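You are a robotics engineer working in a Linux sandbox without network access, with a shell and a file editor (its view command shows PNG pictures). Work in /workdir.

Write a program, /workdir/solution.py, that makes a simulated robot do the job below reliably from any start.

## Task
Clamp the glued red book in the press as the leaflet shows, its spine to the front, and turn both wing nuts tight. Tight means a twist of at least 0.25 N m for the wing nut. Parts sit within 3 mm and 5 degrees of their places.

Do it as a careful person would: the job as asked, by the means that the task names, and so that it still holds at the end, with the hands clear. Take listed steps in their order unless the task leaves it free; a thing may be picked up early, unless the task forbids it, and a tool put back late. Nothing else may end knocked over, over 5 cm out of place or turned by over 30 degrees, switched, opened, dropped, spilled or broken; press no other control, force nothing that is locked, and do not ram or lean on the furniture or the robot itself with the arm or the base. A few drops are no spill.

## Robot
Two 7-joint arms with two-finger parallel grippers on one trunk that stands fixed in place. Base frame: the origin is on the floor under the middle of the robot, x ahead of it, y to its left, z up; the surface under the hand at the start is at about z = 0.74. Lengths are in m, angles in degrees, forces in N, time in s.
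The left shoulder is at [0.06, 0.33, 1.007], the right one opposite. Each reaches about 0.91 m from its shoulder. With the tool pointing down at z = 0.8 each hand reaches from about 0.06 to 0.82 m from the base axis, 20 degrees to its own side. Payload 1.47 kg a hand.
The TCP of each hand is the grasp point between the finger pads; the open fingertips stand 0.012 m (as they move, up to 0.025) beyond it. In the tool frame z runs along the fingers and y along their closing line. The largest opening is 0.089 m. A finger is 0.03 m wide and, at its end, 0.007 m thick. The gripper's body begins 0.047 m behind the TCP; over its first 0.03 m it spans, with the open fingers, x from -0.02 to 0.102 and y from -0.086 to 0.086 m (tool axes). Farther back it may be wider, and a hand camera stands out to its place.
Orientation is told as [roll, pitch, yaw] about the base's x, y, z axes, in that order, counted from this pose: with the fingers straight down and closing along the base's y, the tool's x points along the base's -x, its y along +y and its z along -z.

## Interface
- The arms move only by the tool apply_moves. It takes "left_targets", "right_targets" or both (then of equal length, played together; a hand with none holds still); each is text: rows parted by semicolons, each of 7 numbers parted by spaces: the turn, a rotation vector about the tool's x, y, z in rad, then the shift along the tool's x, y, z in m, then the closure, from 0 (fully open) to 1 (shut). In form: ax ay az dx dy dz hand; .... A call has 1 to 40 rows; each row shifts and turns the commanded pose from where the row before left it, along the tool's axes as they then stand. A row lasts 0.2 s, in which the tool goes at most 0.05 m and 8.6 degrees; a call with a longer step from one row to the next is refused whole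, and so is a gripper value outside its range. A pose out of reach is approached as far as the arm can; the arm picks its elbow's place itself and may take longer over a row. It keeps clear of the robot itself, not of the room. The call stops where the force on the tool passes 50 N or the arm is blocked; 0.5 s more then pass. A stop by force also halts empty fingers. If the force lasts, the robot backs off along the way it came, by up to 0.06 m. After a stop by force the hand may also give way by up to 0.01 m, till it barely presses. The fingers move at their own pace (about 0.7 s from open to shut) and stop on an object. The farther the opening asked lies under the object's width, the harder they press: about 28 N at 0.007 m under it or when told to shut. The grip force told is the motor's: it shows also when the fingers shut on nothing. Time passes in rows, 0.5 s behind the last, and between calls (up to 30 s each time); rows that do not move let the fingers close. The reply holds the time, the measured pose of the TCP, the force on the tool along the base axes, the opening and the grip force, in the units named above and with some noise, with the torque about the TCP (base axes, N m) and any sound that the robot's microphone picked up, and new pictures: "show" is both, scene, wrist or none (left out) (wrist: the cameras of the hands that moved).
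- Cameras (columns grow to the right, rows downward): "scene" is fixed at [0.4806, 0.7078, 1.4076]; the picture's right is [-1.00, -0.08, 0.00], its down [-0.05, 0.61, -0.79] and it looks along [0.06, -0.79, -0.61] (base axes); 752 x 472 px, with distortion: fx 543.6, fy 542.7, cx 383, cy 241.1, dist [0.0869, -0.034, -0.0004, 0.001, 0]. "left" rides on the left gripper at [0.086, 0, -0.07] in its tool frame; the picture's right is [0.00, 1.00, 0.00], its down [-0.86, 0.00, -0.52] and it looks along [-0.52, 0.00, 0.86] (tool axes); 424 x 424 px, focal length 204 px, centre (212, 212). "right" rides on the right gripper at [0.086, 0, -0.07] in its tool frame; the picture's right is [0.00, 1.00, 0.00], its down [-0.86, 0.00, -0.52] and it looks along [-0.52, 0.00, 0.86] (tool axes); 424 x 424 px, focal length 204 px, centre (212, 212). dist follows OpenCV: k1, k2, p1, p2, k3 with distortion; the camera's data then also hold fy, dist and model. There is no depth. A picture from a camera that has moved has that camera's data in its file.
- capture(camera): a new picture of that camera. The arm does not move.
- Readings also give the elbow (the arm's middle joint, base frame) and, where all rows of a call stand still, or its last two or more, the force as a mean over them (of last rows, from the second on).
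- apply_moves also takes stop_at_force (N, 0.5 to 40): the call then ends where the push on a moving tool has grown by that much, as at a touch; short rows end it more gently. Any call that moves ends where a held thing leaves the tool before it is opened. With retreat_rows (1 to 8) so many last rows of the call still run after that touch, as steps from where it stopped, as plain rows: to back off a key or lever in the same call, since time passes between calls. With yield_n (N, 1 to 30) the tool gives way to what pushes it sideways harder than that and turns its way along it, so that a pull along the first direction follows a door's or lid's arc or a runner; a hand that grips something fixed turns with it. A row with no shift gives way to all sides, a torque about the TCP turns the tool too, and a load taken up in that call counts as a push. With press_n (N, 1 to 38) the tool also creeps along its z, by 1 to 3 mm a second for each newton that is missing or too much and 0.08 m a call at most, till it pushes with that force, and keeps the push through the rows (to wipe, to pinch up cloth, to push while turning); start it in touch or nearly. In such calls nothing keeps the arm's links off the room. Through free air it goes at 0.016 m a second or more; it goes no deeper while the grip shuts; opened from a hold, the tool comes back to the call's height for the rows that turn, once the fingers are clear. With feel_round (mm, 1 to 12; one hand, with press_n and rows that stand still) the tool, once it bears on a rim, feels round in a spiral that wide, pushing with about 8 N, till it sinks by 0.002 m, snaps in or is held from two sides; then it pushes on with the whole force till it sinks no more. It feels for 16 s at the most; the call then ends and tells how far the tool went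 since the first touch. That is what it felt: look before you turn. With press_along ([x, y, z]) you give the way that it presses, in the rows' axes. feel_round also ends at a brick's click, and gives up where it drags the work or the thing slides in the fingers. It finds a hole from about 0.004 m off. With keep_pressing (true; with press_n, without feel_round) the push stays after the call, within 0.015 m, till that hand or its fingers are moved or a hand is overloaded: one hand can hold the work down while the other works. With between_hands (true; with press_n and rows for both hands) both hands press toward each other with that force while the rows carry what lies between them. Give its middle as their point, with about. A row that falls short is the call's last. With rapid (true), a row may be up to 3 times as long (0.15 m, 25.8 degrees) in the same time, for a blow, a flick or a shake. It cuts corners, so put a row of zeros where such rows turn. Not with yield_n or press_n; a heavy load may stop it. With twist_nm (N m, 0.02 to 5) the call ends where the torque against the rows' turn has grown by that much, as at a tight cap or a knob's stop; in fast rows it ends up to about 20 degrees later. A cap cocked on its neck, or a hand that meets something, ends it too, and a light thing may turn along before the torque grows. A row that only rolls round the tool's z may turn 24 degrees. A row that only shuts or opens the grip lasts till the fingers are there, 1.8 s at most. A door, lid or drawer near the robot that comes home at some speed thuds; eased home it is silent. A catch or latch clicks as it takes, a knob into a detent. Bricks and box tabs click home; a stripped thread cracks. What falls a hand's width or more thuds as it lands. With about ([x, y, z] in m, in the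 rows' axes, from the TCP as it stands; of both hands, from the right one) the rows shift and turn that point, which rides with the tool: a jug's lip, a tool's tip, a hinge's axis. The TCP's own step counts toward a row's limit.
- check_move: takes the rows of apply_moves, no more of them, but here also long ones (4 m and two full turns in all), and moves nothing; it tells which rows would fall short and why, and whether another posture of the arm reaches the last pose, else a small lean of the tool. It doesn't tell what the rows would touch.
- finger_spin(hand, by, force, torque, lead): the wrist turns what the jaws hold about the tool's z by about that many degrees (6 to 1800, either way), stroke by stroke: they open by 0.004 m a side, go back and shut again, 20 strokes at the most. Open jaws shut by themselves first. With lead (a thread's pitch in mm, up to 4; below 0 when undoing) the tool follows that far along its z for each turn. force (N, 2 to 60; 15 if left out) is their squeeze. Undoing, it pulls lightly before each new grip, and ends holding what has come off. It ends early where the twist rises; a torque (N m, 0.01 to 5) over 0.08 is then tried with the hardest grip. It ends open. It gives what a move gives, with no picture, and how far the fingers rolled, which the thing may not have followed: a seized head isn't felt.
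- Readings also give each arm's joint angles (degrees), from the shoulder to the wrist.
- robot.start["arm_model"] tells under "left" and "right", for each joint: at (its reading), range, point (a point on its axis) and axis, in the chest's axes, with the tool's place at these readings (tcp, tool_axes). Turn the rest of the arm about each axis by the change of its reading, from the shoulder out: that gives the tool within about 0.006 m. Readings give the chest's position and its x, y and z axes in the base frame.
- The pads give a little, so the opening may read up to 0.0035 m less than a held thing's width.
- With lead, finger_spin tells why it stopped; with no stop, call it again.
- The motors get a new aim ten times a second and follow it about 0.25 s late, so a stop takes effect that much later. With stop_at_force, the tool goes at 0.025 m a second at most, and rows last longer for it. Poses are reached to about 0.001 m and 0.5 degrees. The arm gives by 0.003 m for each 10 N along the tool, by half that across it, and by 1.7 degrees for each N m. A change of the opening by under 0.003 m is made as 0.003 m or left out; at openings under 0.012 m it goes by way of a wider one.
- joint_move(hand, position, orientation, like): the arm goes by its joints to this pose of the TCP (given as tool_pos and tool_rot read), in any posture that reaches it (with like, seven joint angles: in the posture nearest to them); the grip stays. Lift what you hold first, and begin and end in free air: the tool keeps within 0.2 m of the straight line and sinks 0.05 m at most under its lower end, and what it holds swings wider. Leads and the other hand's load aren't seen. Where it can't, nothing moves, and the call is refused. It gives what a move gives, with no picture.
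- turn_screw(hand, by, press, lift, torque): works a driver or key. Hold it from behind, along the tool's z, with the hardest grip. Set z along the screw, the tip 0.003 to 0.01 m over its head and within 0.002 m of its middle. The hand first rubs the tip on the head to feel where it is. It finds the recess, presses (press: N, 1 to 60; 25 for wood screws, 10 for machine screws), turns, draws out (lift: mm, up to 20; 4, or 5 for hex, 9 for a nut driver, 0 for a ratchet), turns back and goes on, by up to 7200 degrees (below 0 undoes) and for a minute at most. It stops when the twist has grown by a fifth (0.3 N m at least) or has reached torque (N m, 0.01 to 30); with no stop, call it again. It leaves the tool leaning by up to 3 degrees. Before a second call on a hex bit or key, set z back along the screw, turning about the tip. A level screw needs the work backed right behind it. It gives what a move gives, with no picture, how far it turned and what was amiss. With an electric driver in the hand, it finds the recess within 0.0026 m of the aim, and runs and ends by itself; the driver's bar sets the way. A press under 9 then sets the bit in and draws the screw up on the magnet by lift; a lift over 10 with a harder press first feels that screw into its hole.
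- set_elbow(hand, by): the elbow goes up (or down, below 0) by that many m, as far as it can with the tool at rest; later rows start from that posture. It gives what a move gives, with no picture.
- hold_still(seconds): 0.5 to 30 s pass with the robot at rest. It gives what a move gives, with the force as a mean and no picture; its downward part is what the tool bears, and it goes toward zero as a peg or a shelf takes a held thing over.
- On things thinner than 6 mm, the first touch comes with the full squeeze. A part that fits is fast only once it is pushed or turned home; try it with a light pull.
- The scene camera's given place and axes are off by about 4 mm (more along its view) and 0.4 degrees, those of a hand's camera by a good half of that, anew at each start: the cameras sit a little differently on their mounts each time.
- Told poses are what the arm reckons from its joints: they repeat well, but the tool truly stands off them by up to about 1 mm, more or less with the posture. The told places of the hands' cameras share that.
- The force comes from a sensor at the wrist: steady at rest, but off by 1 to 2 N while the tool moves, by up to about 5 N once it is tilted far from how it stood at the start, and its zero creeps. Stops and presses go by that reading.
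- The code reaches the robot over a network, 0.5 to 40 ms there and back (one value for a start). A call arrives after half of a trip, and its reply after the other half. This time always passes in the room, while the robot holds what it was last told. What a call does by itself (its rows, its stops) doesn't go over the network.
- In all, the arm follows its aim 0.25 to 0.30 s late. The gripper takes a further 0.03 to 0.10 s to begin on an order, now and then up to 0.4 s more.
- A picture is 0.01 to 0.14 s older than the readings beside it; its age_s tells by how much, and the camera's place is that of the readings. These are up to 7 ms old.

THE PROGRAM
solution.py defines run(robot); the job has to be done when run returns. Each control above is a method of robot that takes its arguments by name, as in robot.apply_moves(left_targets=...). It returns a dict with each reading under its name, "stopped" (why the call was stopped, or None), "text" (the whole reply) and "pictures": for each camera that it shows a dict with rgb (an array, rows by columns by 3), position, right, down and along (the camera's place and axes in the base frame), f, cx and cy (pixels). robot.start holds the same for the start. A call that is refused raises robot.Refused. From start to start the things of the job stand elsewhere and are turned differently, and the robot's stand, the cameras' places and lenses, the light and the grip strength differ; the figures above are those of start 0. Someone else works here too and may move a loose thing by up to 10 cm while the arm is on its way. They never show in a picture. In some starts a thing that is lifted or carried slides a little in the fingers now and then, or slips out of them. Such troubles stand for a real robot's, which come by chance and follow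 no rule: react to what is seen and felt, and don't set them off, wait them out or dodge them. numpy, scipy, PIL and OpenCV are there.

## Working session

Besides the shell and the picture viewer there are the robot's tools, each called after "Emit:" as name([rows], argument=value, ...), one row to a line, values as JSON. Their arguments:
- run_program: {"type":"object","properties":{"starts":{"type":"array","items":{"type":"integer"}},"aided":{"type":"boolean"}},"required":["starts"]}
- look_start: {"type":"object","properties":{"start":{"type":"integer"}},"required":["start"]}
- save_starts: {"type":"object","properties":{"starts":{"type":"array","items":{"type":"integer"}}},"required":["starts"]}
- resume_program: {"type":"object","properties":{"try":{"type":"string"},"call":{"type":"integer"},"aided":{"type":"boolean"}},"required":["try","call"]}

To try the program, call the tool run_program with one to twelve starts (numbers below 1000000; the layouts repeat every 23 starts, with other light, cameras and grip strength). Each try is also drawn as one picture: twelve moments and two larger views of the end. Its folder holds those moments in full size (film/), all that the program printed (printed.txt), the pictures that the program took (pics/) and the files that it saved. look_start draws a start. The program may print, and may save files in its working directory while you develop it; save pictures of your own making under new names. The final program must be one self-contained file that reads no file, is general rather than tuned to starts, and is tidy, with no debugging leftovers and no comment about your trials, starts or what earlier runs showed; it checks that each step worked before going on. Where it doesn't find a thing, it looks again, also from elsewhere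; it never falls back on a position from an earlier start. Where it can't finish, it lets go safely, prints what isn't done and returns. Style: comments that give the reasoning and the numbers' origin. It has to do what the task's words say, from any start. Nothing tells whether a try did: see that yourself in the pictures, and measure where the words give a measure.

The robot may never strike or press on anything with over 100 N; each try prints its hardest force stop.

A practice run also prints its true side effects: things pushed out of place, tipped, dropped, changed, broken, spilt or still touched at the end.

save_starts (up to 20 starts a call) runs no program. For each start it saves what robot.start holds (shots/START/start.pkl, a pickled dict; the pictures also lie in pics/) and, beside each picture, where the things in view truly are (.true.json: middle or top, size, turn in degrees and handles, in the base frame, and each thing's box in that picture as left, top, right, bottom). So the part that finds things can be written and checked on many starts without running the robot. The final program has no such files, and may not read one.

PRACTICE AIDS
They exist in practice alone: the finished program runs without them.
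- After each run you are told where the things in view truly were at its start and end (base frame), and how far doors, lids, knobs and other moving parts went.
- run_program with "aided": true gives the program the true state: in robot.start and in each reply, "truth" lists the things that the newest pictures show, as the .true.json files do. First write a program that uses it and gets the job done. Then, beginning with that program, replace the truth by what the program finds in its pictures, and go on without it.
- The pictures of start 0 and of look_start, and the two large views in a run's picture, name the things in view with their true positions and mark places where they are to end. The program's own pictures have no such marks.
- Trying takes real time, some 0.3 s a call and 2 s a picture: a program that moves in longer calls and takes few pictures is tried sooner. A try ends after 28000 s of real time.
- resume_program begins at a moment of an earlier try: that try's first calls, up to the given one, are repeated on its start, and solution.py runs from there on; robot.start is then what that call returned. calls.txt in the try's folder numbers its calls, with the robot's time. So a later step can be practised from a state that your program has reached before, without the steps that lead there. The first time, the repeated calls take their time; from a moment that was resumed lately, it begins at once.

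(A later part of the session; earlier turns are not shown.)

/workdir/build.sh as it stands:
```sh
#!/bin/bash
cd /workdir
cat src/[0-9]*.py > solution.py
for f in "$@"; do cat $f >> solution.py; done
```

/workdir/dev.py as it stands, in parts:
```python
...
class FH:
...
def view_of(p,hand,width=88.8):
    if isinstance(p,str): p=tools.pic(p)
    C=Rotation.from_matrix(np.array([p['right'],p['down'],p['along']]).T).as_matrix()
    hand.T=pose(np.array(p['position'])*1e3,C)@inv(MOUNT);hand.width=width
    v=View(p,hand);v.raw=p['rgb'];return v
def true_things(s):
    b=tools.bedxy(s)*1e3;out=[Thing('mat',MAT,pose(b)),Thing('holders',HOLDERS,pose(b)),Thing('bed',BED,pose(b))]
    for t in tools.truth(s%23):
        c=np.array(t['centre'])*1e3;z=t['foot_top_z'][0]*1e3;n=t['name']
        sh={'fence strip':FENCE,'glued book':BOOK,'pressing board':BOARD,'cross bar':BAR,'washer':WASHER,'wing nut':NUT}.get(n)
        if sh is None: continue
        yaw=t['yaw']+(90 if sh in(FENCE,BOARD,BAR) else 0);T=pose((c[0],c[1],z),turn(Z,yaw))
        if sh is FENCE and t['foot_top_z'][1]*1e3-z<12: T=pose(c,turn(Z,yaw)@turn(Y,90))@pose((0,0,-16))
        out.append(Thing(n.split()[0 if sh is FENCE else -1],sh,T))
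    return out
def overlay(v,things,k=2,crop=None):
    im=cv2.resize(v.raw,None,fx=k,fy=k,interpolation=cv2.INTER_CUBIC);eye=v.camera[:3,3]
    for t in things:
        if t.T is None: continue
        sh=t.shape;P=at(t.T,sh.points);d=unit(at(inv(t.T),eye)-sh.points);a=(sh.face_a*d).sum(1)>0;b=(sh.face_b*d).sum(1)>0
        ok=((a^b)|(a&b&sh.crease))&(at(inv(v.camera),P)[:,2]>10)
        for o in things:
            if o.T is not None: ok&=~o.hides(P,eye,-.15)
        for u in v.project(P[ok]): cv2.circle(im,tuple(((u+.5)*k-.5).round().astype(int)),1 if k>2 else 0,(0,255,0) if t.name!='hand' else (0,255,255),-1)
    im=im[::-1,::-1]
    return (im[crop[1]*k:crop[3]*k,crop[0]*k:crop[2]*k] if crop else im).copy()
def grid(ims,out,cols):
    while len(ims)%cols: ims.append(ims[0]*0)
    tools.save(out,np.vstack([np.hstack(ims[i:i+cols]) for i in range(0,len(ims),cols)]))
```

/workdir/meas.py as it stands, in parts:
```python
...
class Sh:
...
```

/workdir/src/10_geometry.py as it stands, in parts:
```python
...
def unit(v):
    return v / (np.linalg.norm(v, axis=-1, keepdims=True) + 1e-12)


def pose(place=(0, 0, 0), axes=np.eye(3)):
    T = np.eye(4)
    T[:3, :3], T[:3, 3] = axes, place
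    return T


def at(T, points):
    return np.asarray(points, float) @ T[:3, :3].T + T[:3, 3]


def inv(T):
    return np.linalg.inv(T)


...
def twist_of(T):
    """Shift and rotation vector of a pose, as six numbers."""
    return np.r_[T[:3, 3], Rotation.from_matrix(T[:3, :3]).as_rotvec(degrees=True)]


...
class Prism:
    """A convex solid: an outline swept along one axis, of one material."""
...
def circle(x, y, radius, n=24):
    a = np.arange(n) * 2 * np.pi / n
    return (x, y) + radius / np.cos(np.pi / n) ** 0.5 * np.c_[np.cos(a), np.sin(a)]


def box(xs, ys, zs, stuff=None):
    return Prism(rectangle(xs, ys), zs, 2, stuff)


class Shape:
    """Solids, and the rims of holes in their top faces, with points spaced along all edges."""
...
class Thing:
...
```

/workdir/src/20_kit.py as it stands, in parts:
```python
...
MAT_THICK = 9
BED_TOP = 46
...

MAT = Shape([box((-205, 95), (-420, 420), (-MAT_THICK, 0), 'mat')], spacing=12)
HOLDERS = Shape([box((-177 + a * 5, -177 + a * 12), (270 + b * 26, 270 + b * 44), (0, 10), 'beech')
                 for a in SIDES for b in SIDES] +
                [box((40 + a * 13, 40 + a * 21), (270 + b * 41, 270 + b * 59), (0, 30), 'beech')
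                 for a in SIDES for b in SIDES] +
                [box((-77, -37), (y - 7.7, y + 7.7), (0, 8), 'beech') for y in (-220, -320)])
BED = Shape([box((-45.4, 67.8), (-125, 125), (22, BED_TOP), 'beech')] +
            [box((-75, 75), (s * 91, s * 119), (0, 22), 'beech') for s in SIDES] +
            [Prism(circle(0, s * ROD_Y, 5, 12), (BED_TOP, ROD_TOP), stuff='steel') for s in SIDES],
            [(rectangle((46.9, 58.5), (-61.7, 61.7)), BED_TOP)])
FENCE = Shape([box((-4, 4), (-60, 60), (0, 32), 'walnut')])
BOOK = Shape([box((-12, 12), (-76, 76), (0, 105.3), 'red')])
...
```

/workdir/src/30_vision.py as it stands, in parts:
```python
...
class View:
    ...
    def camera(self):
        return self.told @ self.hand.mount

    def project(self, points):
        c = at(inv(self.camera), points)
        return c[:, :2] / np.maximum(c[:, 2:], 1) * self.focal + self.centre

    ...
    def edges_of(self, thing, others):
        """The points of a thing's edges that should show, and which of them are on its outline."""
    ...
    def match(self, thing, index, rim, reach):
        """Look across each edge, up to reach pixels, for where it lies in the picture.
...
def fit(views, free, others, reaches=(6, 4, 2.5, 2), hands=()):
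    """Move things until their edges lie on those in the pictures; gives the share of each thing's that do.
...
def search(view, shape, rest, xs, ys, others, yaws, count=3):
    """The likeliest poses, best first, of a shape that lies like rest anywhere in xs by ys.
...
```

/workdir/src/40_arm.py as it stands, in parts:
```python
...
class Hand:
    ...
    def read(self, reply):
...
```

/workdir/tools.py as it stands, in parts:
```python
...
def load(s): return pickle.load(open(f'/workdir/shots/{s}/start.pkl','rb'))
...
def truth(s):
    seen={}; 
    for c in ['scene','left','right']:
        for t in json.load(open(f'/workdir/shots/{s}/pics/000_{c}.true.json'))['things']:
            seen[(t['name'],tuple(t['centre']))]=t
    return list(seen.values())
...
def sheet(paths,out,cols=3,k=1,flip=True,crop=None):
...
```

Emit:
run_program(starts=[7,15,17,5])

```text
start 7: the program ran to its end; ended at 59 s after 33 calls; force stops 0; side effects: none; picture: runs/020_start7/film.png
truly, at the start (base frame, m): fence strip middle [0.558, 0.385, 0.765], turned -90.0 degrees; glued book middle [0.775, 0.385, 0.803], turned 0.0 degrees; pressing board middle [0.665, 0.395, 0.762], turned -179.0 degrees; cross bar middle [0.765, -0.165, 0.76], turned -90.0 degrees; washer middle [0.678, -0.105, 0.758], turned -90.0 degrees; washer middle [0.678, -0.205, 0.758], turned -90.0 degrees; wing nut middle [0.579, -0.133, 0.762], turned -68.0 degrees; wing nut middle [0.559, -0.281, 0.762], turned -27.0 degrees
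truly, at the end (base frame, m): fence strip middle [0.558, 0.385, 0.765], turned -90.0 degrees; glued book middle [0.775, 0.385, 0.803], turned 0.0 degrees; pressing board middle [0.665, 0.395, 0.762], turned -179.0 degrees; cross bar middle [0.765, -0.165, 0.76], turned -90.0 degrees; washer middle [0.678, -0.105, 0.758], turned -90.0 degrees; washer middle [0.678, -0.205, 0.758], turned -90.0 degrees; wing nut middle [0.579, -0.133, 0.762], turned -68.0 degrees; wing nut middle [0.559, -0.281, 0.762], turned -27.0 degrees
right (380, -450, 1000) 90 [   3.3  -28.3  -20.4  136.5   -9.9   70.3 -101.2] -110
left [652. 229. 949.] 60 [  39.    26.3  -43.2   95.4   41.1   64.  -138.6] -111
left [672. 109. 949.] 160 [ 74.9  31.7 -59.2 109.5  52.4  24.5 -34.9] 0
left [672.  49. 959.] 250 [ 59.   61.9 -71.1  53.3  42.5  87.5  79.4] 95
left [632. 379. 949.] 180 [ 65.6  22.7 -75.3 119.4  43.   35.4 -35.1] -5
left [632. 439. 919.] 90 [   9.8   37.1  -41.5   82.9   45.6   84.9 -129.5] -101
left (380, 450, 1000) 90 [ 23.5 -33.8 -36.2 135.9 -20.2  73.4 -91.7] -111
right [652. -11. 949.] 60 [  24.8   30.6   -0.5   83.1   17.9   53.3 -104.7] -92
right [672. 109. 949.] 160 [ 62.6  42.2 -33.5  80.8  12.6  30.2  13.7] 16
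right [672. 169. 959.] 250 [ 56.4  63.3 -41.3  37.1  24.3  63.5 102.6] 106
right [ 632. -161.  949.] 180 [ 61.   14.9 -44.9 115.8   4.7  29.8  15.6] 16
right [ 632. -221.  919.] 90 [  19.4   24.6  -20.7   96.5   37.3   65.4 -107.4] -79
right (380, -450, 1000) 90 [ 12.5 -30.2 -27.6 136.3 -14.3  71.2 -97.3] -111

start 15: the program ran to its end; ended at 67 s after 34 calls; force stops 0; side effects: none; picture: runs/020_start15/film.png
truly, at the start (base frame, m): fence strip middle [0.473, 0.393, 0.756], turned -90.0 degrees; glued book middle [0.725, 0.335, 0.803], turned 0.0 degrees; pressing board middle [0.611, 0.301, 0.762], turned -78.0 degrees; cross bar middle [0.715, -0.215, 0.76], turned -90.0 degrees; washer middle [0.628, -0.155, 0.758], turned -90.0 degrees; washer middle [0.628, -0.255, 0.758], turned -90.0 degrees; wing nut middle [0.573, -0.149, 0.762], turned -25.0 degrees; wing nut middle [0.559, -0.311, 0.762], turned 120.0 degrees; press kit board middle [0.63, 0.065, 0.759], turned -90.0 degrees; book press bed middle [0.685, 0.065, 0.814], turned -90.0 degrees
truly, at the end (base frame, m): fence strip middle [0.473, 0.393, 0.756], turned -90.0 degrees; glued book middle [0.725, 0.335, 0.803], turned 0.0 degrees; pressing board middle [0.611, 0.301, 0.762], turned -78.0 degrees; cross bar middle [0.715, -0.215, 0.76], turned -90.0 degrees; washer middle [0.628, -0.155, 0.758], turned -90.0 degrees; washer middle [0.628, -0.255, 0.758], turned -90.0 degrees; wing nut middle [0.573, -0.149, 0.762], turned -25.0 degrees; wing nut middle [0.559, -0.311, 0.762], turned 120.0 degrees
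right (380, -450, 1000) 90 [  -3.5  -27.2  -14.5  136.4   -7.    70.2 -104.1] -111
left [548. 193. 949.] 60 [ -26.9    2.4   37.   121.6   21.2   48.4 -123.1] -104
left [568.  73. 949.] 160 [ -9.1   4.7  35.  129.4 -35.6  14.3  37.1] 7
left [568.  13. 959.] 250 [ 15.4  30.   29.6  81.7 -29.7  76.8 120.5] 102
left [528. 343. 949.] 180 [ -9.9 -13.3   8.3 143.8   5.8  24.4  -6.2] -2
left [528. 403. 919.] 90 [ -10.2    9.7   -9.7  114.3   27.4   67.7 -123.3] -99
left (380, 450, 1000) 90 [ -14.7  -26.4   -5.   136.7   -2.3   69.7 -108.2] -110
right [548. -47. 949.] 60 [  21.9    9.4    4.3  113.7   18.8   43.7 -106. ] -90
right [568.  73. 949.] 160 [ 57.8  18.6 -19.  110.1 -23.8  22.1  41.1] 18
right [568. 133. 959.] 250 [ 55.9  55.  -23.1  39.1   4.1  87.9 111.7] 112
right [ 528. -197.  949.] 180 [ 53.6 -11.1 -36.  138.2 -28.7  29.5  39.5] 16
right [ 528. -257.  919.] 90 [101.7 -21.4 -98.  124.    4.8  51.4 -90.2] -81
right (380, -450, 1000) 90 [ 36.6 -40.3 -45.2 135.1 -28.   77.2 -84. ] -110

start 17: the program ran to its end; ended at 59 s after 33 calls; force stops 0; side effects: none; picture: runs/020_start17/film.png
truly, at the start (base frame, m): fence strip middle [0.449, 0.401, 0.765], turned -46.0 degrees; glued book middle [0.675, 0.385, 0.803], turned 0.0 degrees; pressing board middle [0.555, 0.385, 0.762], turned -90.0 degrees; cross bar middle [0.495, 0.122, 0.76], turned 86.0 degrees; washer middle [0.578, -0.105, 0.758], turned -90.0 degrees; washer middle [0.578, -0.205, 0.758], turned -90.0 degrees; wing nut middle [0.512, -0.06, 0.762], turned -94.0 degrees; wing nut middle [0.503, -0.247, 0.762], turned -51.0 degrees; press kit board middle [0.58, 0.115, 0.759], turned -90.0 degrees; book press bed middle [0.635, 0.115, 0.814], turned -90.0 degrees
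truly, at the end (base frame, m): fence strip middle [0.449, 0.401, 0.765], turned -46.0 degrees; glued book middle [0.675, 0.385, 0.803], turned 0.0 degrees; pressing board middle [0.555, 0.385, 0.762], turned -90.0 degrees; cross bar middle [0.495, 0.122, 0.76], turned 86.0 degrees; washer middle [0.578, -0.105, 0.758], turned -90.0 degrees; washer middle [0.578, -0.205, 0.758], turned -90.0 degrees; wing nut middle [0.512, -0.06, 0.762], turned -94.0 degrees; wing nut middle [0.503, -0.247, 0.762], turned -51.0 degrees
right (380, -450, 1000) 90 [ 10.2 -29.4 -25.9 136.3 -13.1  71.1 -98.4] -111
left [542. 232. 949.] 60 [  85.4   -0.2  -80.6  123.4   23.7   50.6 -129.7] -109
left [562. 112. 949.] 160 [ 63.8  -0.3 -41.4 135.2 -23.3  11.1  23.5] 3
left [562.  52. 959.] 250 [ 69.3  26.7 -43.2  92.    3.3  67.6  98. ] 99
left [522. 382. 949.] 180 [ 57.6 -30.  -63.8 141.3 -44.2  33.6  24.4] -6
left [522. 442. 919.] 90 [ 87.  -63.2 -87.  110.5 -39.4  77.1 -77.7] -104
left (380, 450, 1000) 90 [ 56.6 -57.7 -53.8 133.1 -43.2  89.8 -69.4] -110
right [542.  -8. 949.] 60 [  36.3   12.    -6.5  110.4   20.5   43.9 -103. ] -86
right [562. 112. 949.] 160 [ 76.6  26.2 -36.5 104.6  -6.9  23.3  32.8] 21
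right [562. 172. 959.] 250 [ 62.2  59.8 -39.1  35.8  19.   85.3 110. ] 114
right [ 522. -158.  949.] 180 [ 81.  -13.4 -57.2 135.4 -38.5  33.7  51.2] 20
right [ 522. -218.  919.] 90 [103.8 -53.2 -87.1 123.3 -35.2  57.3 -56.4] -76
right (380, -450, 1000) 90 [ 57.2 -58.6 -54.  133.1 -43.6  90.3 -68.9] -110

start 5: the program ran to its end; ended at 58 s after 33 calls; force stops 0; side effects: none; picture: runs/020_start5/film.png
truly, at the start (base frame, m): fence strip middle [0.448, 0.292, 0.744], turned -75.0 degrees; glued book middle [0.725, 0.385, 0.803], turned 0.0 degrees; pressing board middle [0.59, 0.483, 0.762], turned 98.0 degrees; cross bar middle [0.715, -0.165, 0.76], turned -90.0 degrees; washer middle [0.628, -0.105, 0.758], turned -90.0 degrees; washer middle [0.628, -0.205, 0.758], turned -90.0 degrees; wing nut middle [0.538, -0.061, 0.762], turned 162.0 degrees; wing nut middle [0.543, -0.28, 0.762], turned -154.0 degrees; press kit board middle [0.63, 0.115, 0.759], turned -90.0 degrees; book press bed middle [0.685, 0.115, 0.814], turned -90.0 degrees
truly, at the end (base frame, m): fence strip middle [0.448, 0.292, 0.744], turned -75.0 degrees; glued book middle [0.725, 0.385, 0.803], turned 0.0 degrees; pressing board middle [0.59, 0.483, 0.762], turned 98.0 degrees; cross bar middle [0.715, -0.165, 0.76], turned -90.0 degrees; washer middle [0.628, -0.105, 0.758], turned -90.0 degrees; washer middle [0.628, -0.205, 0.758], turned -90.0 degrees; wing nut middle [0.538, -0.061, 0.762], turned 162.0 degrees; wing nut middle [0.543, -0.28, 0.762], turned -154.0 degrees
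right (380, -450, 1000) 90 [ 10.1 -29.7 -25.9 136.3 -13.   71.2 -98.4] -110
left [597. 229. 949.] 60 [ 117.2  -32.1 -102.6  111.3  -17.9   51.9 -100.5] -109
left [617. 109. 949.] 160 [ 156.4  -12.7 -135.1  122.6  -39.7   16.6   32.9] 2
left [617.  49. 959.] 250 [ 175.3  -46.3 -118.6   73.2  -53.7   88.6  124.6] 97
left [577. 379. 949.] 180 [ 85.9 -50.1 -80.2 127.8 -68.3  52.6  38.8] -5
left [577. 439. 919.] 90 [ 99.8 -76.9 -82.5  96.9 -52.4  87.6 -71. ] -102
left (380, 450, 1000) 90 [ 66.3 -69.  -54.4 131.7 -50.8  99.8 -61.7] -111
right [597. -11. 949.] 60 [  33.    20.7   -7.    98.3   21.5   48.4 -105.6] -89
right [617. 109. 949.] 160 [ 74.5  35.9 -41.   94.1  12.3  26.1  16.1] 18
right [617. 169. 959.] 250 [ 60.5  62.2 -45.5  36.3  26.1  76.  105.1] 110
right [ 577. -161.  949.] 180 [ 84.5   3.8 -65.1 127.2 -10.9  28.2  28.8] 18
right [ 577. -221.  919.] 90 [  43.    18.2  -44.9  110.    42.7   64.7 -112.2] -78
right (380, -450, 1000) 90 [ 27.9 -35.6 -39.4 135.5 -22.4  74.6 -89.5] -110
```

```bash
cd /workdir && python3 -c "
from tools import *
m=load(0)['arm_model']['left'];print(m.keys() if isinstance(m,dict) else m);print([j['range'] for j in m['joints']] if 'joints' in m else m)
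sheet([f for f in sorted(glob.glob('runs/020_start7/pics/*.png'))[3:]],'v/a.png',cols=5,k=.8)
" | cut -c1-600
```

```text
dict_keys(['at', 'range', 'point', 'axis', 'slides', 'tcp', 'tool_axes'])
{'at': [39.28, -16.99, -14.97, 122.53, -4.61, 73.85, -154.0], 'range': [[-175.0, 175.0], [-116.0, 118.0], [-175.0, 175.0], [-3.0, 181.0], [-175.0, 175.0], [-95.0, 178.0], [-175.0, 175.0]], 'point': [[0.06, 0.33, 0.0], [0.06, 0.33, 0.0], [-0.0063, 0.3842, 0.2802], [0.0399, 0.364, 0.295], [0.3571, 0.2148, 0.2746], [0.3571, 0.2148, 0.2746], [0.4255, 0.1813, 0.1778]], 'axis': [[0.0, 0.0, -1.0], [0.6331, 0.7741, 0.0], [0.2261, -0.1849, -0.9564], [0.4203, 0.9042, -0.0755], [-0.8625, 0.424, 0.2764], [0.4416, 0.8972, 0.0018], [-0.0024, -0.0008, 1.0]], 'slides': [False, False, False, False, False, Fals
```

View /workdir/v/a.png

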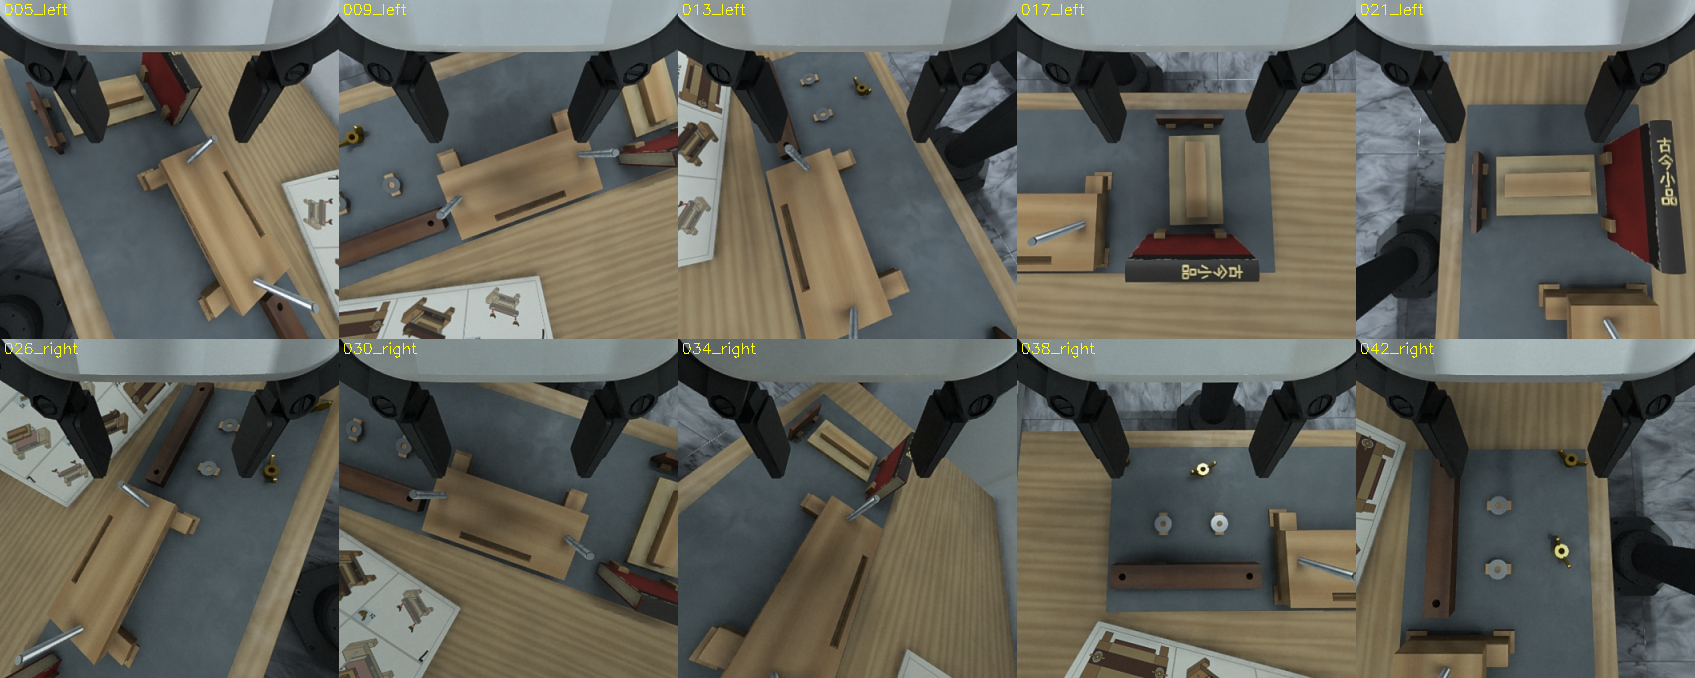

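```bash
cd /workdir && python3 - <<'E'
import re
p='src/20_kit.py';s=open(p).read()
a=s.index('MAT = Shape');b=s.index('BED = Shape')
s=s[:a]+'''KIT = Shape([box((-205, 95), (-420, 420), (-MAT_THICK, 0), 'mat')] +
            [box((-177 + a * 5, -177 + a * 12), (270 + b * 26, 270 + b * 44), (0, 10), 'beech')
             for a in SIDES for b in SIDES] +
            [box((40 + a * 13, 40 + a * 21), (270 + b * 41, 270 + b * 59), (0, 30), 'beech')
             for a in SIDES for b in SIDES] +
            [box((-77, -37), (y - 7.7, y + 7.7), (0, 8), 'beech') for y in (-220, -320)], spacing=7)
'''+s[b:]
s=s.replace("FENCE = Shape","STATION = Shape(KIT.solids + BED.solids, [(r[:, :2], BED_TOP) for r in BED.rims], spacing=5)\nFENCE = Shape")
open(p,'w').write(s)
p='dev.py';s=open(p).read()
s=s.replace("Thing('mat',MAT,pose(b)),Thing('holders',HOLDERS,pose(b))","Thing('kit',KIT,pose(b))").replace("1 if k>2 else 0","1")
open(p,'w').write(s)
E
./build.sh; cat > t2.py <<'E'
from dev import *
import time,sys
for d in sorted(glob.glob(sys.argv[1])):
    s=int(d.split('start')[1]);th=true_things(s);b=th[0].place
    for h in ('left','right'):
        t0=time.time();H=FH(h);V=[view_of(f,H) for f in sorted(glob.glob(d+f'/pics/*{h}.png'))[1:6]]
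        C=search(V[0],BED,pose((0,0,749)),(b[0]-100,b[0]+100),(b[1]-100,b[1]+100),[],range(-12,13,4),2)
        st=Thing('st',STATION,C[0][1]);q0=fit(V[:1],{st:(20,20,3,.2,.2,5)},[],(10,6,4,3))
        q=fit(V,{st:(20,20,5,.1,.1,5)},th[2:] if len(sys.argv)>2 else [],(7,5,3,2,2),[H])
        per=[]
        for v in V:
            t=Thing('bed',BED,st.T);qq=fit([v],{t:(3,3,.01,.01,.01,1)},[th[0]],(2.5,2));per.append(twist_of(inv(st.T)@t.T)[[0,1,5]])
        print(s,h[0],'%.2f %.2f'%(q0[0],q[0]),twist_of(inv(th[0].T)@st.T),twist_of(H.mount),'per view',np.abs(per).max(0),f'{time.time()-t0:.1f}')
        if s==7 and h=='right': grid([overlay(V[i],[st],3,c) for i,c in ((0,(0,130,300,424)),(3,(124,130,424,424)))],'v/a.png',2)
E
python3 t2.py 'runs/020*';  python3 t2.py 'runs/020*' o
```

```text
15 l 0.31 0.25 [-6.48  0.43  1.21 -0.29  0.05  3.63] [ 0.75  2.64 -3.75  0.08 -0.06  0.12] per view [0.98 0.69 0.61] 0.6
15 r 0.44 0.35 [-10.33   0.19   1.49  -0.01  -0.05  -2.04] [-0.25  1.92 -2.18 -0.16 -0.17 -0.04] per view [1.88 0.59 1.78] 0.5
17 l 0.78 0.83 [ 0.9   0.74 -0.26 -0.   -0.09  0.05] [-0.16 -0.23 -0.75 -0.04  0.34  0.12] per view [0.29 0.16 0.14] 0.5
17 r 0.82 0.85 [ 1.21  1.03  0.35  0.11 -0.01 -0.06] [ 0.2  -0.44  2.49  0.02 -0.23 -0.07] per view [0.43 0.44 0.22] 0.5
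5 l 0.74 0.81 [ 0.89 -1.1   0.08 -0.03 -0.01 -0.02] [ 1.45 -0.03 -2.45  0.3   0.12 -0.29] per view [0.39 0.29 0.22] 0.5
5 r 0.81 0.85 [ 1.44 -2.26  0.48  0.01  0.12 -0.1 ] [ 2.24 -0.92 -3.94 -0.04  0.08  0.09] per view [0.55 0.51 0.17] 0.5
7 l 0.75 0.83 [ 0.7  -0.19 -0.06 -0.03  0.05 -0.  ] [-0.04  1.25 -2.76  0.15 -0.11  0.17] per view [0.61 0.17 0.12] 0.5
7 r 0.84 0.86 [ 0.37 -0.5  -0.98  0.01  0.09  0.03] [ 2.21 -1.79 -2.    0.03 -0.07  0.21] per view [0.56 0.18 0.23] 0.5
15 l 0.31 0.26 [-6.02  2.34  2.4  -0.32  0.07  3.31] [ 0.53  1.76 -2.14  0.05 -0.07 -0.14] per view [1.44 1.02 1.42] 0.6
15 r 0.44 0.35 [-10.28   0.14   0.81   0.05  -0.02  -2.15] [-0.47  2.88 -0.88 -0.01 -0.12 -0.06] per view [2.93 0.58 1.95] 0.6
17 l 0.78 0.92 [ 0.91  0.73 -0.29 -0.   -0.09  0.06] [-0.12 -0.26 -0.73 -0.04  0.34  0.11] per view [0.32 0.15 0.15] 0.6
17 r 0.82 0.90 [ 1.21  1.03  0.4   0.11 -0.01 -0.06] [ 0.22 -0.41  2.44  0.03 -0.24 -0.07] per view [0.41 0.43 0.22] 0.6
5 l 0.74 0.90 [ 0.84 -1.09  0.31 -0.03 -0.   -0.03] [ 1.49 -0.02 -2.7   0.29  0.11 -0.28] per view [0.35 0.27 0.23] 0.6
5 r 0.81 0.91 [ 1.44 -2.28  0.5   0.01  0.12 -0.1 ] [ 2.24 -0.89 -3.94 -0.04  0.08  0.09] per view [0.52 0.48 0.16] 0.6
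7 l 0.75 0.92 [ 0.71 -0.21 -0.14 -0.02  0.04 -0.02] [-0.06  1.26 -2.65  0.16 -0.11  0.19] per view [0.55 0.16 0.16] 0.6
7 r 0.84 0.92 [ 0.35 -0.49 -0.94  0.01  0.09  0.03] [ 2.18 -1.81 -2.08  0.03 -0.07  0.21] per view [0.58 0.18 0.24] 0.6
```

View /workdir/v/a.png

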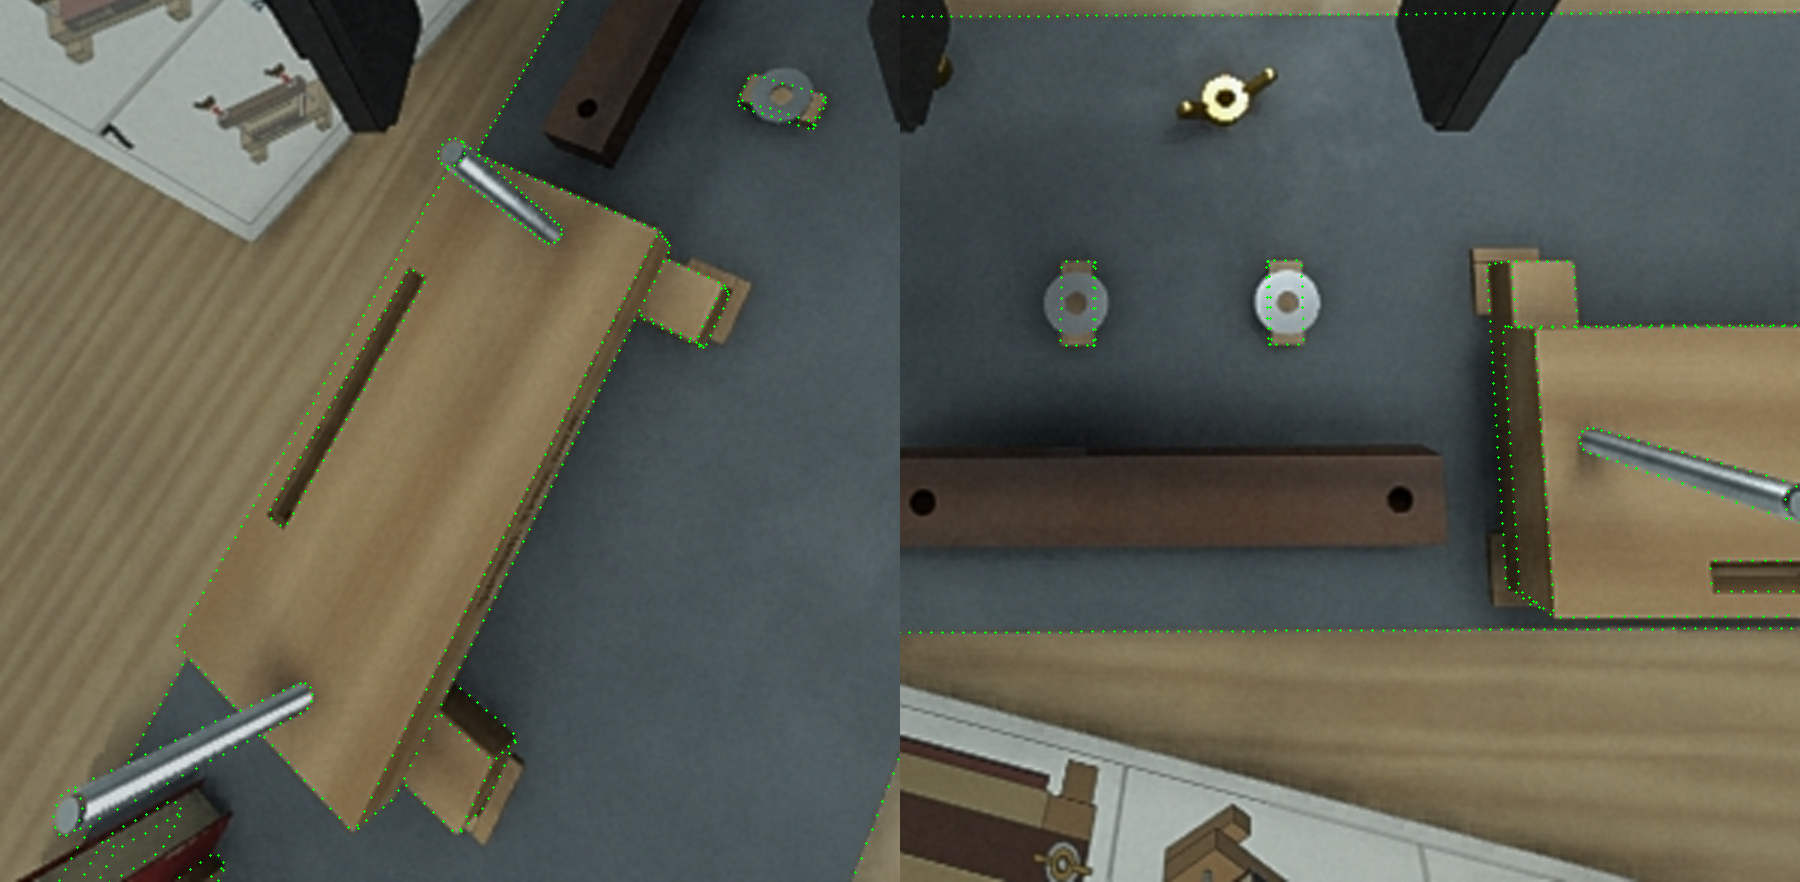

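```bash
cd /workdir && python3 - <<'E'
from dev import *
th=true_things(15);print(th[0].place, [ (t['name'],t['centre']) for t in tools.truth(15)][:3])
for h in ('left','right'):
    H=FH(h);V=[view_of(f,H) for f in sorted(glob.glob(f'runs/020_start15/pics/*{h}.png'))[1:6]]
    print(sorted(glob.glob(f'runs/020_start15/pics/*{h}.png')));b=th[0].place
    for v in V[:3]: print([(round(c[0],2),twist_of(inv(th[0].T)@c[1])[[0,1,5]]) for c in search(v,BED,pose((0,0,749)),(b[0]-100,b[0]+100),(b[1]-100,b[1]+100),[],range(-12,13,4),3)])
E
```

```text
[685.  65. 749.] [('fence strip', [0.473, 0.393, 0.756]), ('glued book', [0.725, 0.335, 0.803]), ('pressing board', [0.611, 0.301, 0.762])]
['runs/020_start15/pics/000_left.png', 'runs/020_start15/pics/006_left.png', 'runs/020_start15/pics/010_left.png', 'runs/020_start15/pics/014_left.png', 'runs/020_start15/pics/018_left.png', 'runs/020_start15/pics/022_left.png']
[(0.87, array([-11.,  -5.,   4.])), (0.82, array([5., 5., 0.])), (0.65, array([-14.,  14.,   8.]))]
[(0.85, array([5., 8., 0.])), (0.66, array([-17.,  -2.,   8.])), (0.6, array([ -2., -14.,  -8.]))]
[(0.85, array([-8., -2.,  0.])), (0.62, array([-26.,  -5.,   0.])), (0.58, array([ -8., -23.,   0.]))]
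['runs/020_start15/pics/000_right.png', 'runs/020_start15/pics/027_right.png', 'runs/020_start15/pics/031_right.png', 'runs/020_start15/pics/035_right.png', 'runs/020_start15/pics/039_right.png', 'runs/020_start15/pics/043_right.png']
[(0.81, array([-11.,   5.,  -4.])), (0.63, array([-20., -11.,  -8.])), (0.63, array([ 2., -8., -4.]))]
[(0.88, array([-2., -5.,  0.])), (0.66, array([-23.,  -5.,   4.])), (0.59, array([ -5., -23.,  -4.]))]
[(0.81, array([-8., -8.,  0.])), (0.73, array([5., 5., 0.])), (0.49, array([-5., 23.,  0.]))]
```

```bash
cd /workdir && cat > m3.py <<'E'
from meas import *
par,cals=pickle.load(open('m1.pkl','rb'))
views=[V(f) for f in sorted(glob.glob('runs/005_start1/pics/*.png'))[3:]]
def model(p,o):
    b=Sh((.635,.015,.749));b.box((-45.4,67.8),(-125,125),(22,46),edges=False)
    for s in (-1,1):
        b.box((-75,75),sorted((s*91,s*119)),(0,22),edges=False)
        for t in (-1,1):
            b.box(sorted((t*p['a0'],t*p['a1'])),sorted((s*p['b0'],s*p['b2'])),(0,p['h']),5)
            b.box(sorted((t*p['a2'],t*p['a1'])),sorted((s*p['b1'],s*p['b2'])),(0,p['h']),5)
    return [b]
p=dict(a0=76,a1=83,a2=55,b0=98,b1=120,b2=127,h=8)
p,c=fit(views,model,p,list(p),cals,False,rngs=(6,4,3,2,1.5))
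E
python3 m3.py; python3 - <<'E'
from dev import *
c=pickle.load(open('m1.pkl','rb'))[1];H={k:FH(k,v) for k,v in c.items()};th=true_things(1)
V=[view_of(f,H['left' if 'left' in f else 'right']) for f in sorted(glob.glob('runs/005_start1/pics/*.png'))[3:]]
ims=[]
def crops(P,r,n,key):
    C=[]
    for v in V:
        u=v.project([P])[0];d=v.camera[:3,3]-P
        if (u>r).all() and (u<424-r).all() and v.free[int(u[1]),int(u[0])] and at(inv(v.camera),P)[2]>0: C.append((key(d),v,u))
    for _,v,u in sorted(C,key=lambda c:c[0])[:n]:
        x,y=(423-u).astype(int);ims.append(overlay(v,th,7,(x-r,y-r,x+r,y+r)))
for n in [t for t in th if t.name=='nut']: crops(n.place+(0,0,12),28,2,lambda d:np.linalg.norm(d)/abs(unit(d)@n.T[:3,1]))
bk=[t for t in th if t.name=='book'][0]
crops(bk.place+(0,-76,98),28,2,lambda d:np.linalg.norm(d)/max(1e-3,-unit(d)[1]))
crops(bk.place+(0,60,98),28,2,lambda d:np.linalg.norm(d))
grid(ims,'v/a.png',4)
E
```

```text
n 2609 median 0.316 a0=75.71(0.03) a1=82.75(0.01) a2=51.09(0.03) b0=96.11(0.02) b1=120.80(0.03) b2=127.51(0.02) h=4.70(0.02)
{'left': array([ 1.5769, -0.3672, -3.1345,  0.1076, -0.1372,  0.0405]), 'right': array([-0.5382, -1.1271, -6.1084,  0.0411, -0.0497, -0.0686])}
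```

View /workdir/v/a.png

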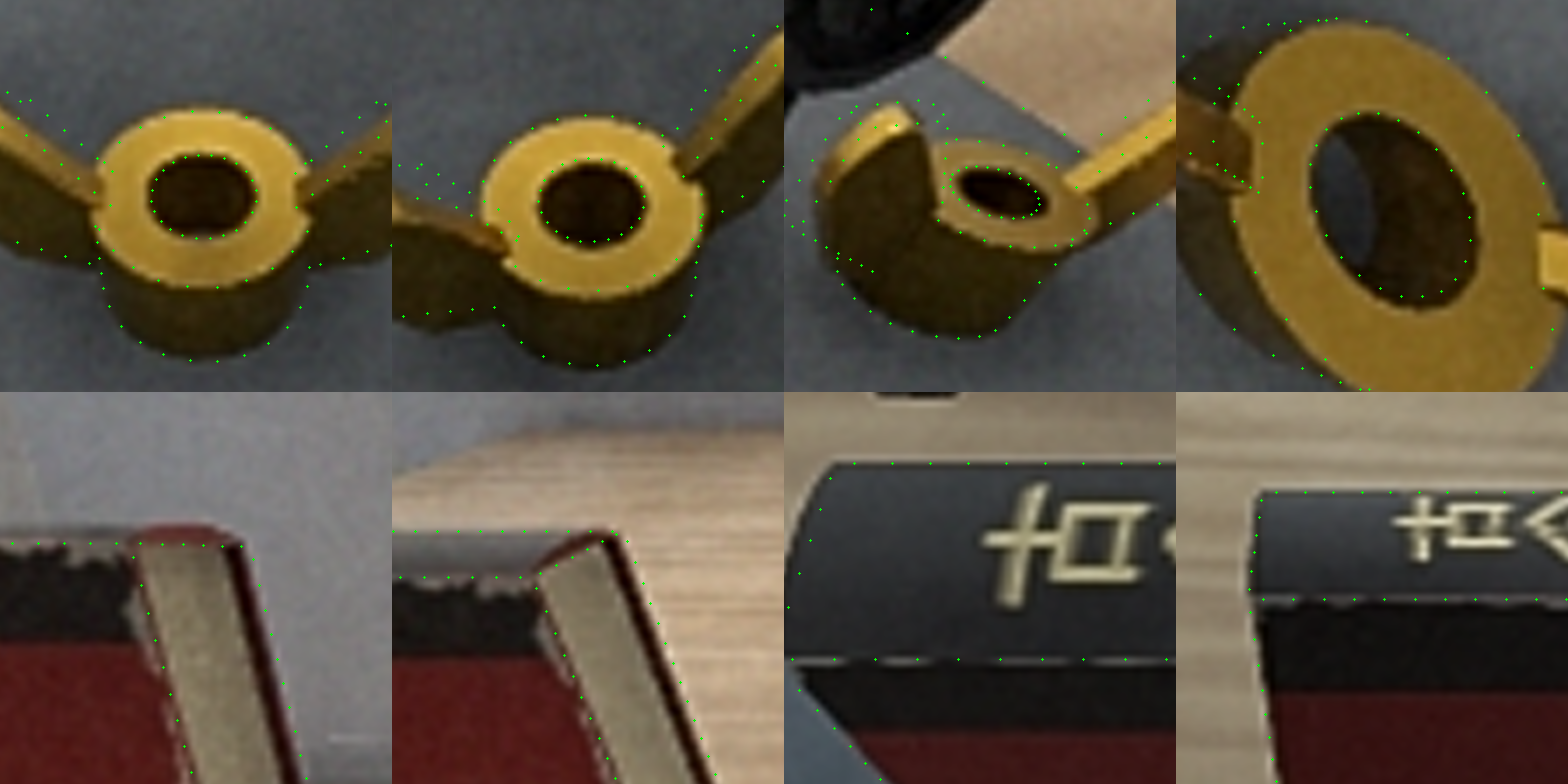

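```bash
cd /workdir && cat > m4.py <<'E'
from dev import *
from scipy.optimize import minimize
c=pickle.load(open('m1.pkl','rb'))[1];H={k:FH(k,v) for k,v in c.items()};th=true_things(1)
V=[view_of(f,H['left' if 'left' in f else 'right']) for f in sorted(glob.glob('runs/005_start1/pics/*.png'))[3:]]
def shape(p): return Shape([Prism(circle(0,0,10.5),(0,13),stuff='brass')]+[Prism(np.reshape(p,(-1,2))*(s,1),(-2,2),1,'brass') for s in SIDES],[(circle(0,0,5),13)],spacing=1.5)
p=np.array([(9,3),(21,9),(26,19),(24,24.5),(20,25),(9,13)],float).ravel()
pairs=[]
for n in [t for t in th if t.name=='nut']:
    for v in V:
        if np.linalg.norm(v.camera[:3,3]-n.place)<170:
            t=Thing('n',shape(p),n.T)
            if len(v.edges_of(t,[])[0])>100: q=fit([v],{t:(2,2,.3,.1,.1,2)},[],(3,2));pairs.append((v,t))
print(len(pairs))
def cost(p):
    sh=shape(p);c=[]
    for v,t in pairs:
        t.shape=sh;i,r=v.edges_of(t,[]);w=abs(sh.points[i,0])>11;P,m,g,f=v.match(t,i[w],r[w],3);c.append(np.where(f,np.minimum(abs(m),2),2).mean())
    return np.mean(c)
best=cost(p);print(best)
for st in (1.5,.7,.35):
  for it in range(2):
    for k in range(1,len(p)):
        for d in (st,-st):
            while True:
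                q=p.copy();q[k]+=d;cq=cost(q)
                if cq<best-1e-4 and abs(q).max()<27: p,best=q,cq
                else: break
print(best,p.reshape(-1,2))
ims=[]
for v,t in pairs[:8]:
    t.shape=shape(p);x,y=(423-v.project([t.place+(0,0,12)])[0]).astype(int);r=50
    im=overlay(v,[t],4);im=np.pad(im,((200,200),(200,200),(0,0)));ims.append(im[y*4:y*4+400,x*4:x*4+400])
grid(ims,'v/a.png',4)
E
python3 m4.py
```

```text
7
0.5568532388341592
0.45850951669763707 [[ 9.    1.15]
 [21.    8.65]
 [26.   18.65]
 [24.35 23.  ]
 [20.   25.  ]
 [ 8.65 12.65]]
```

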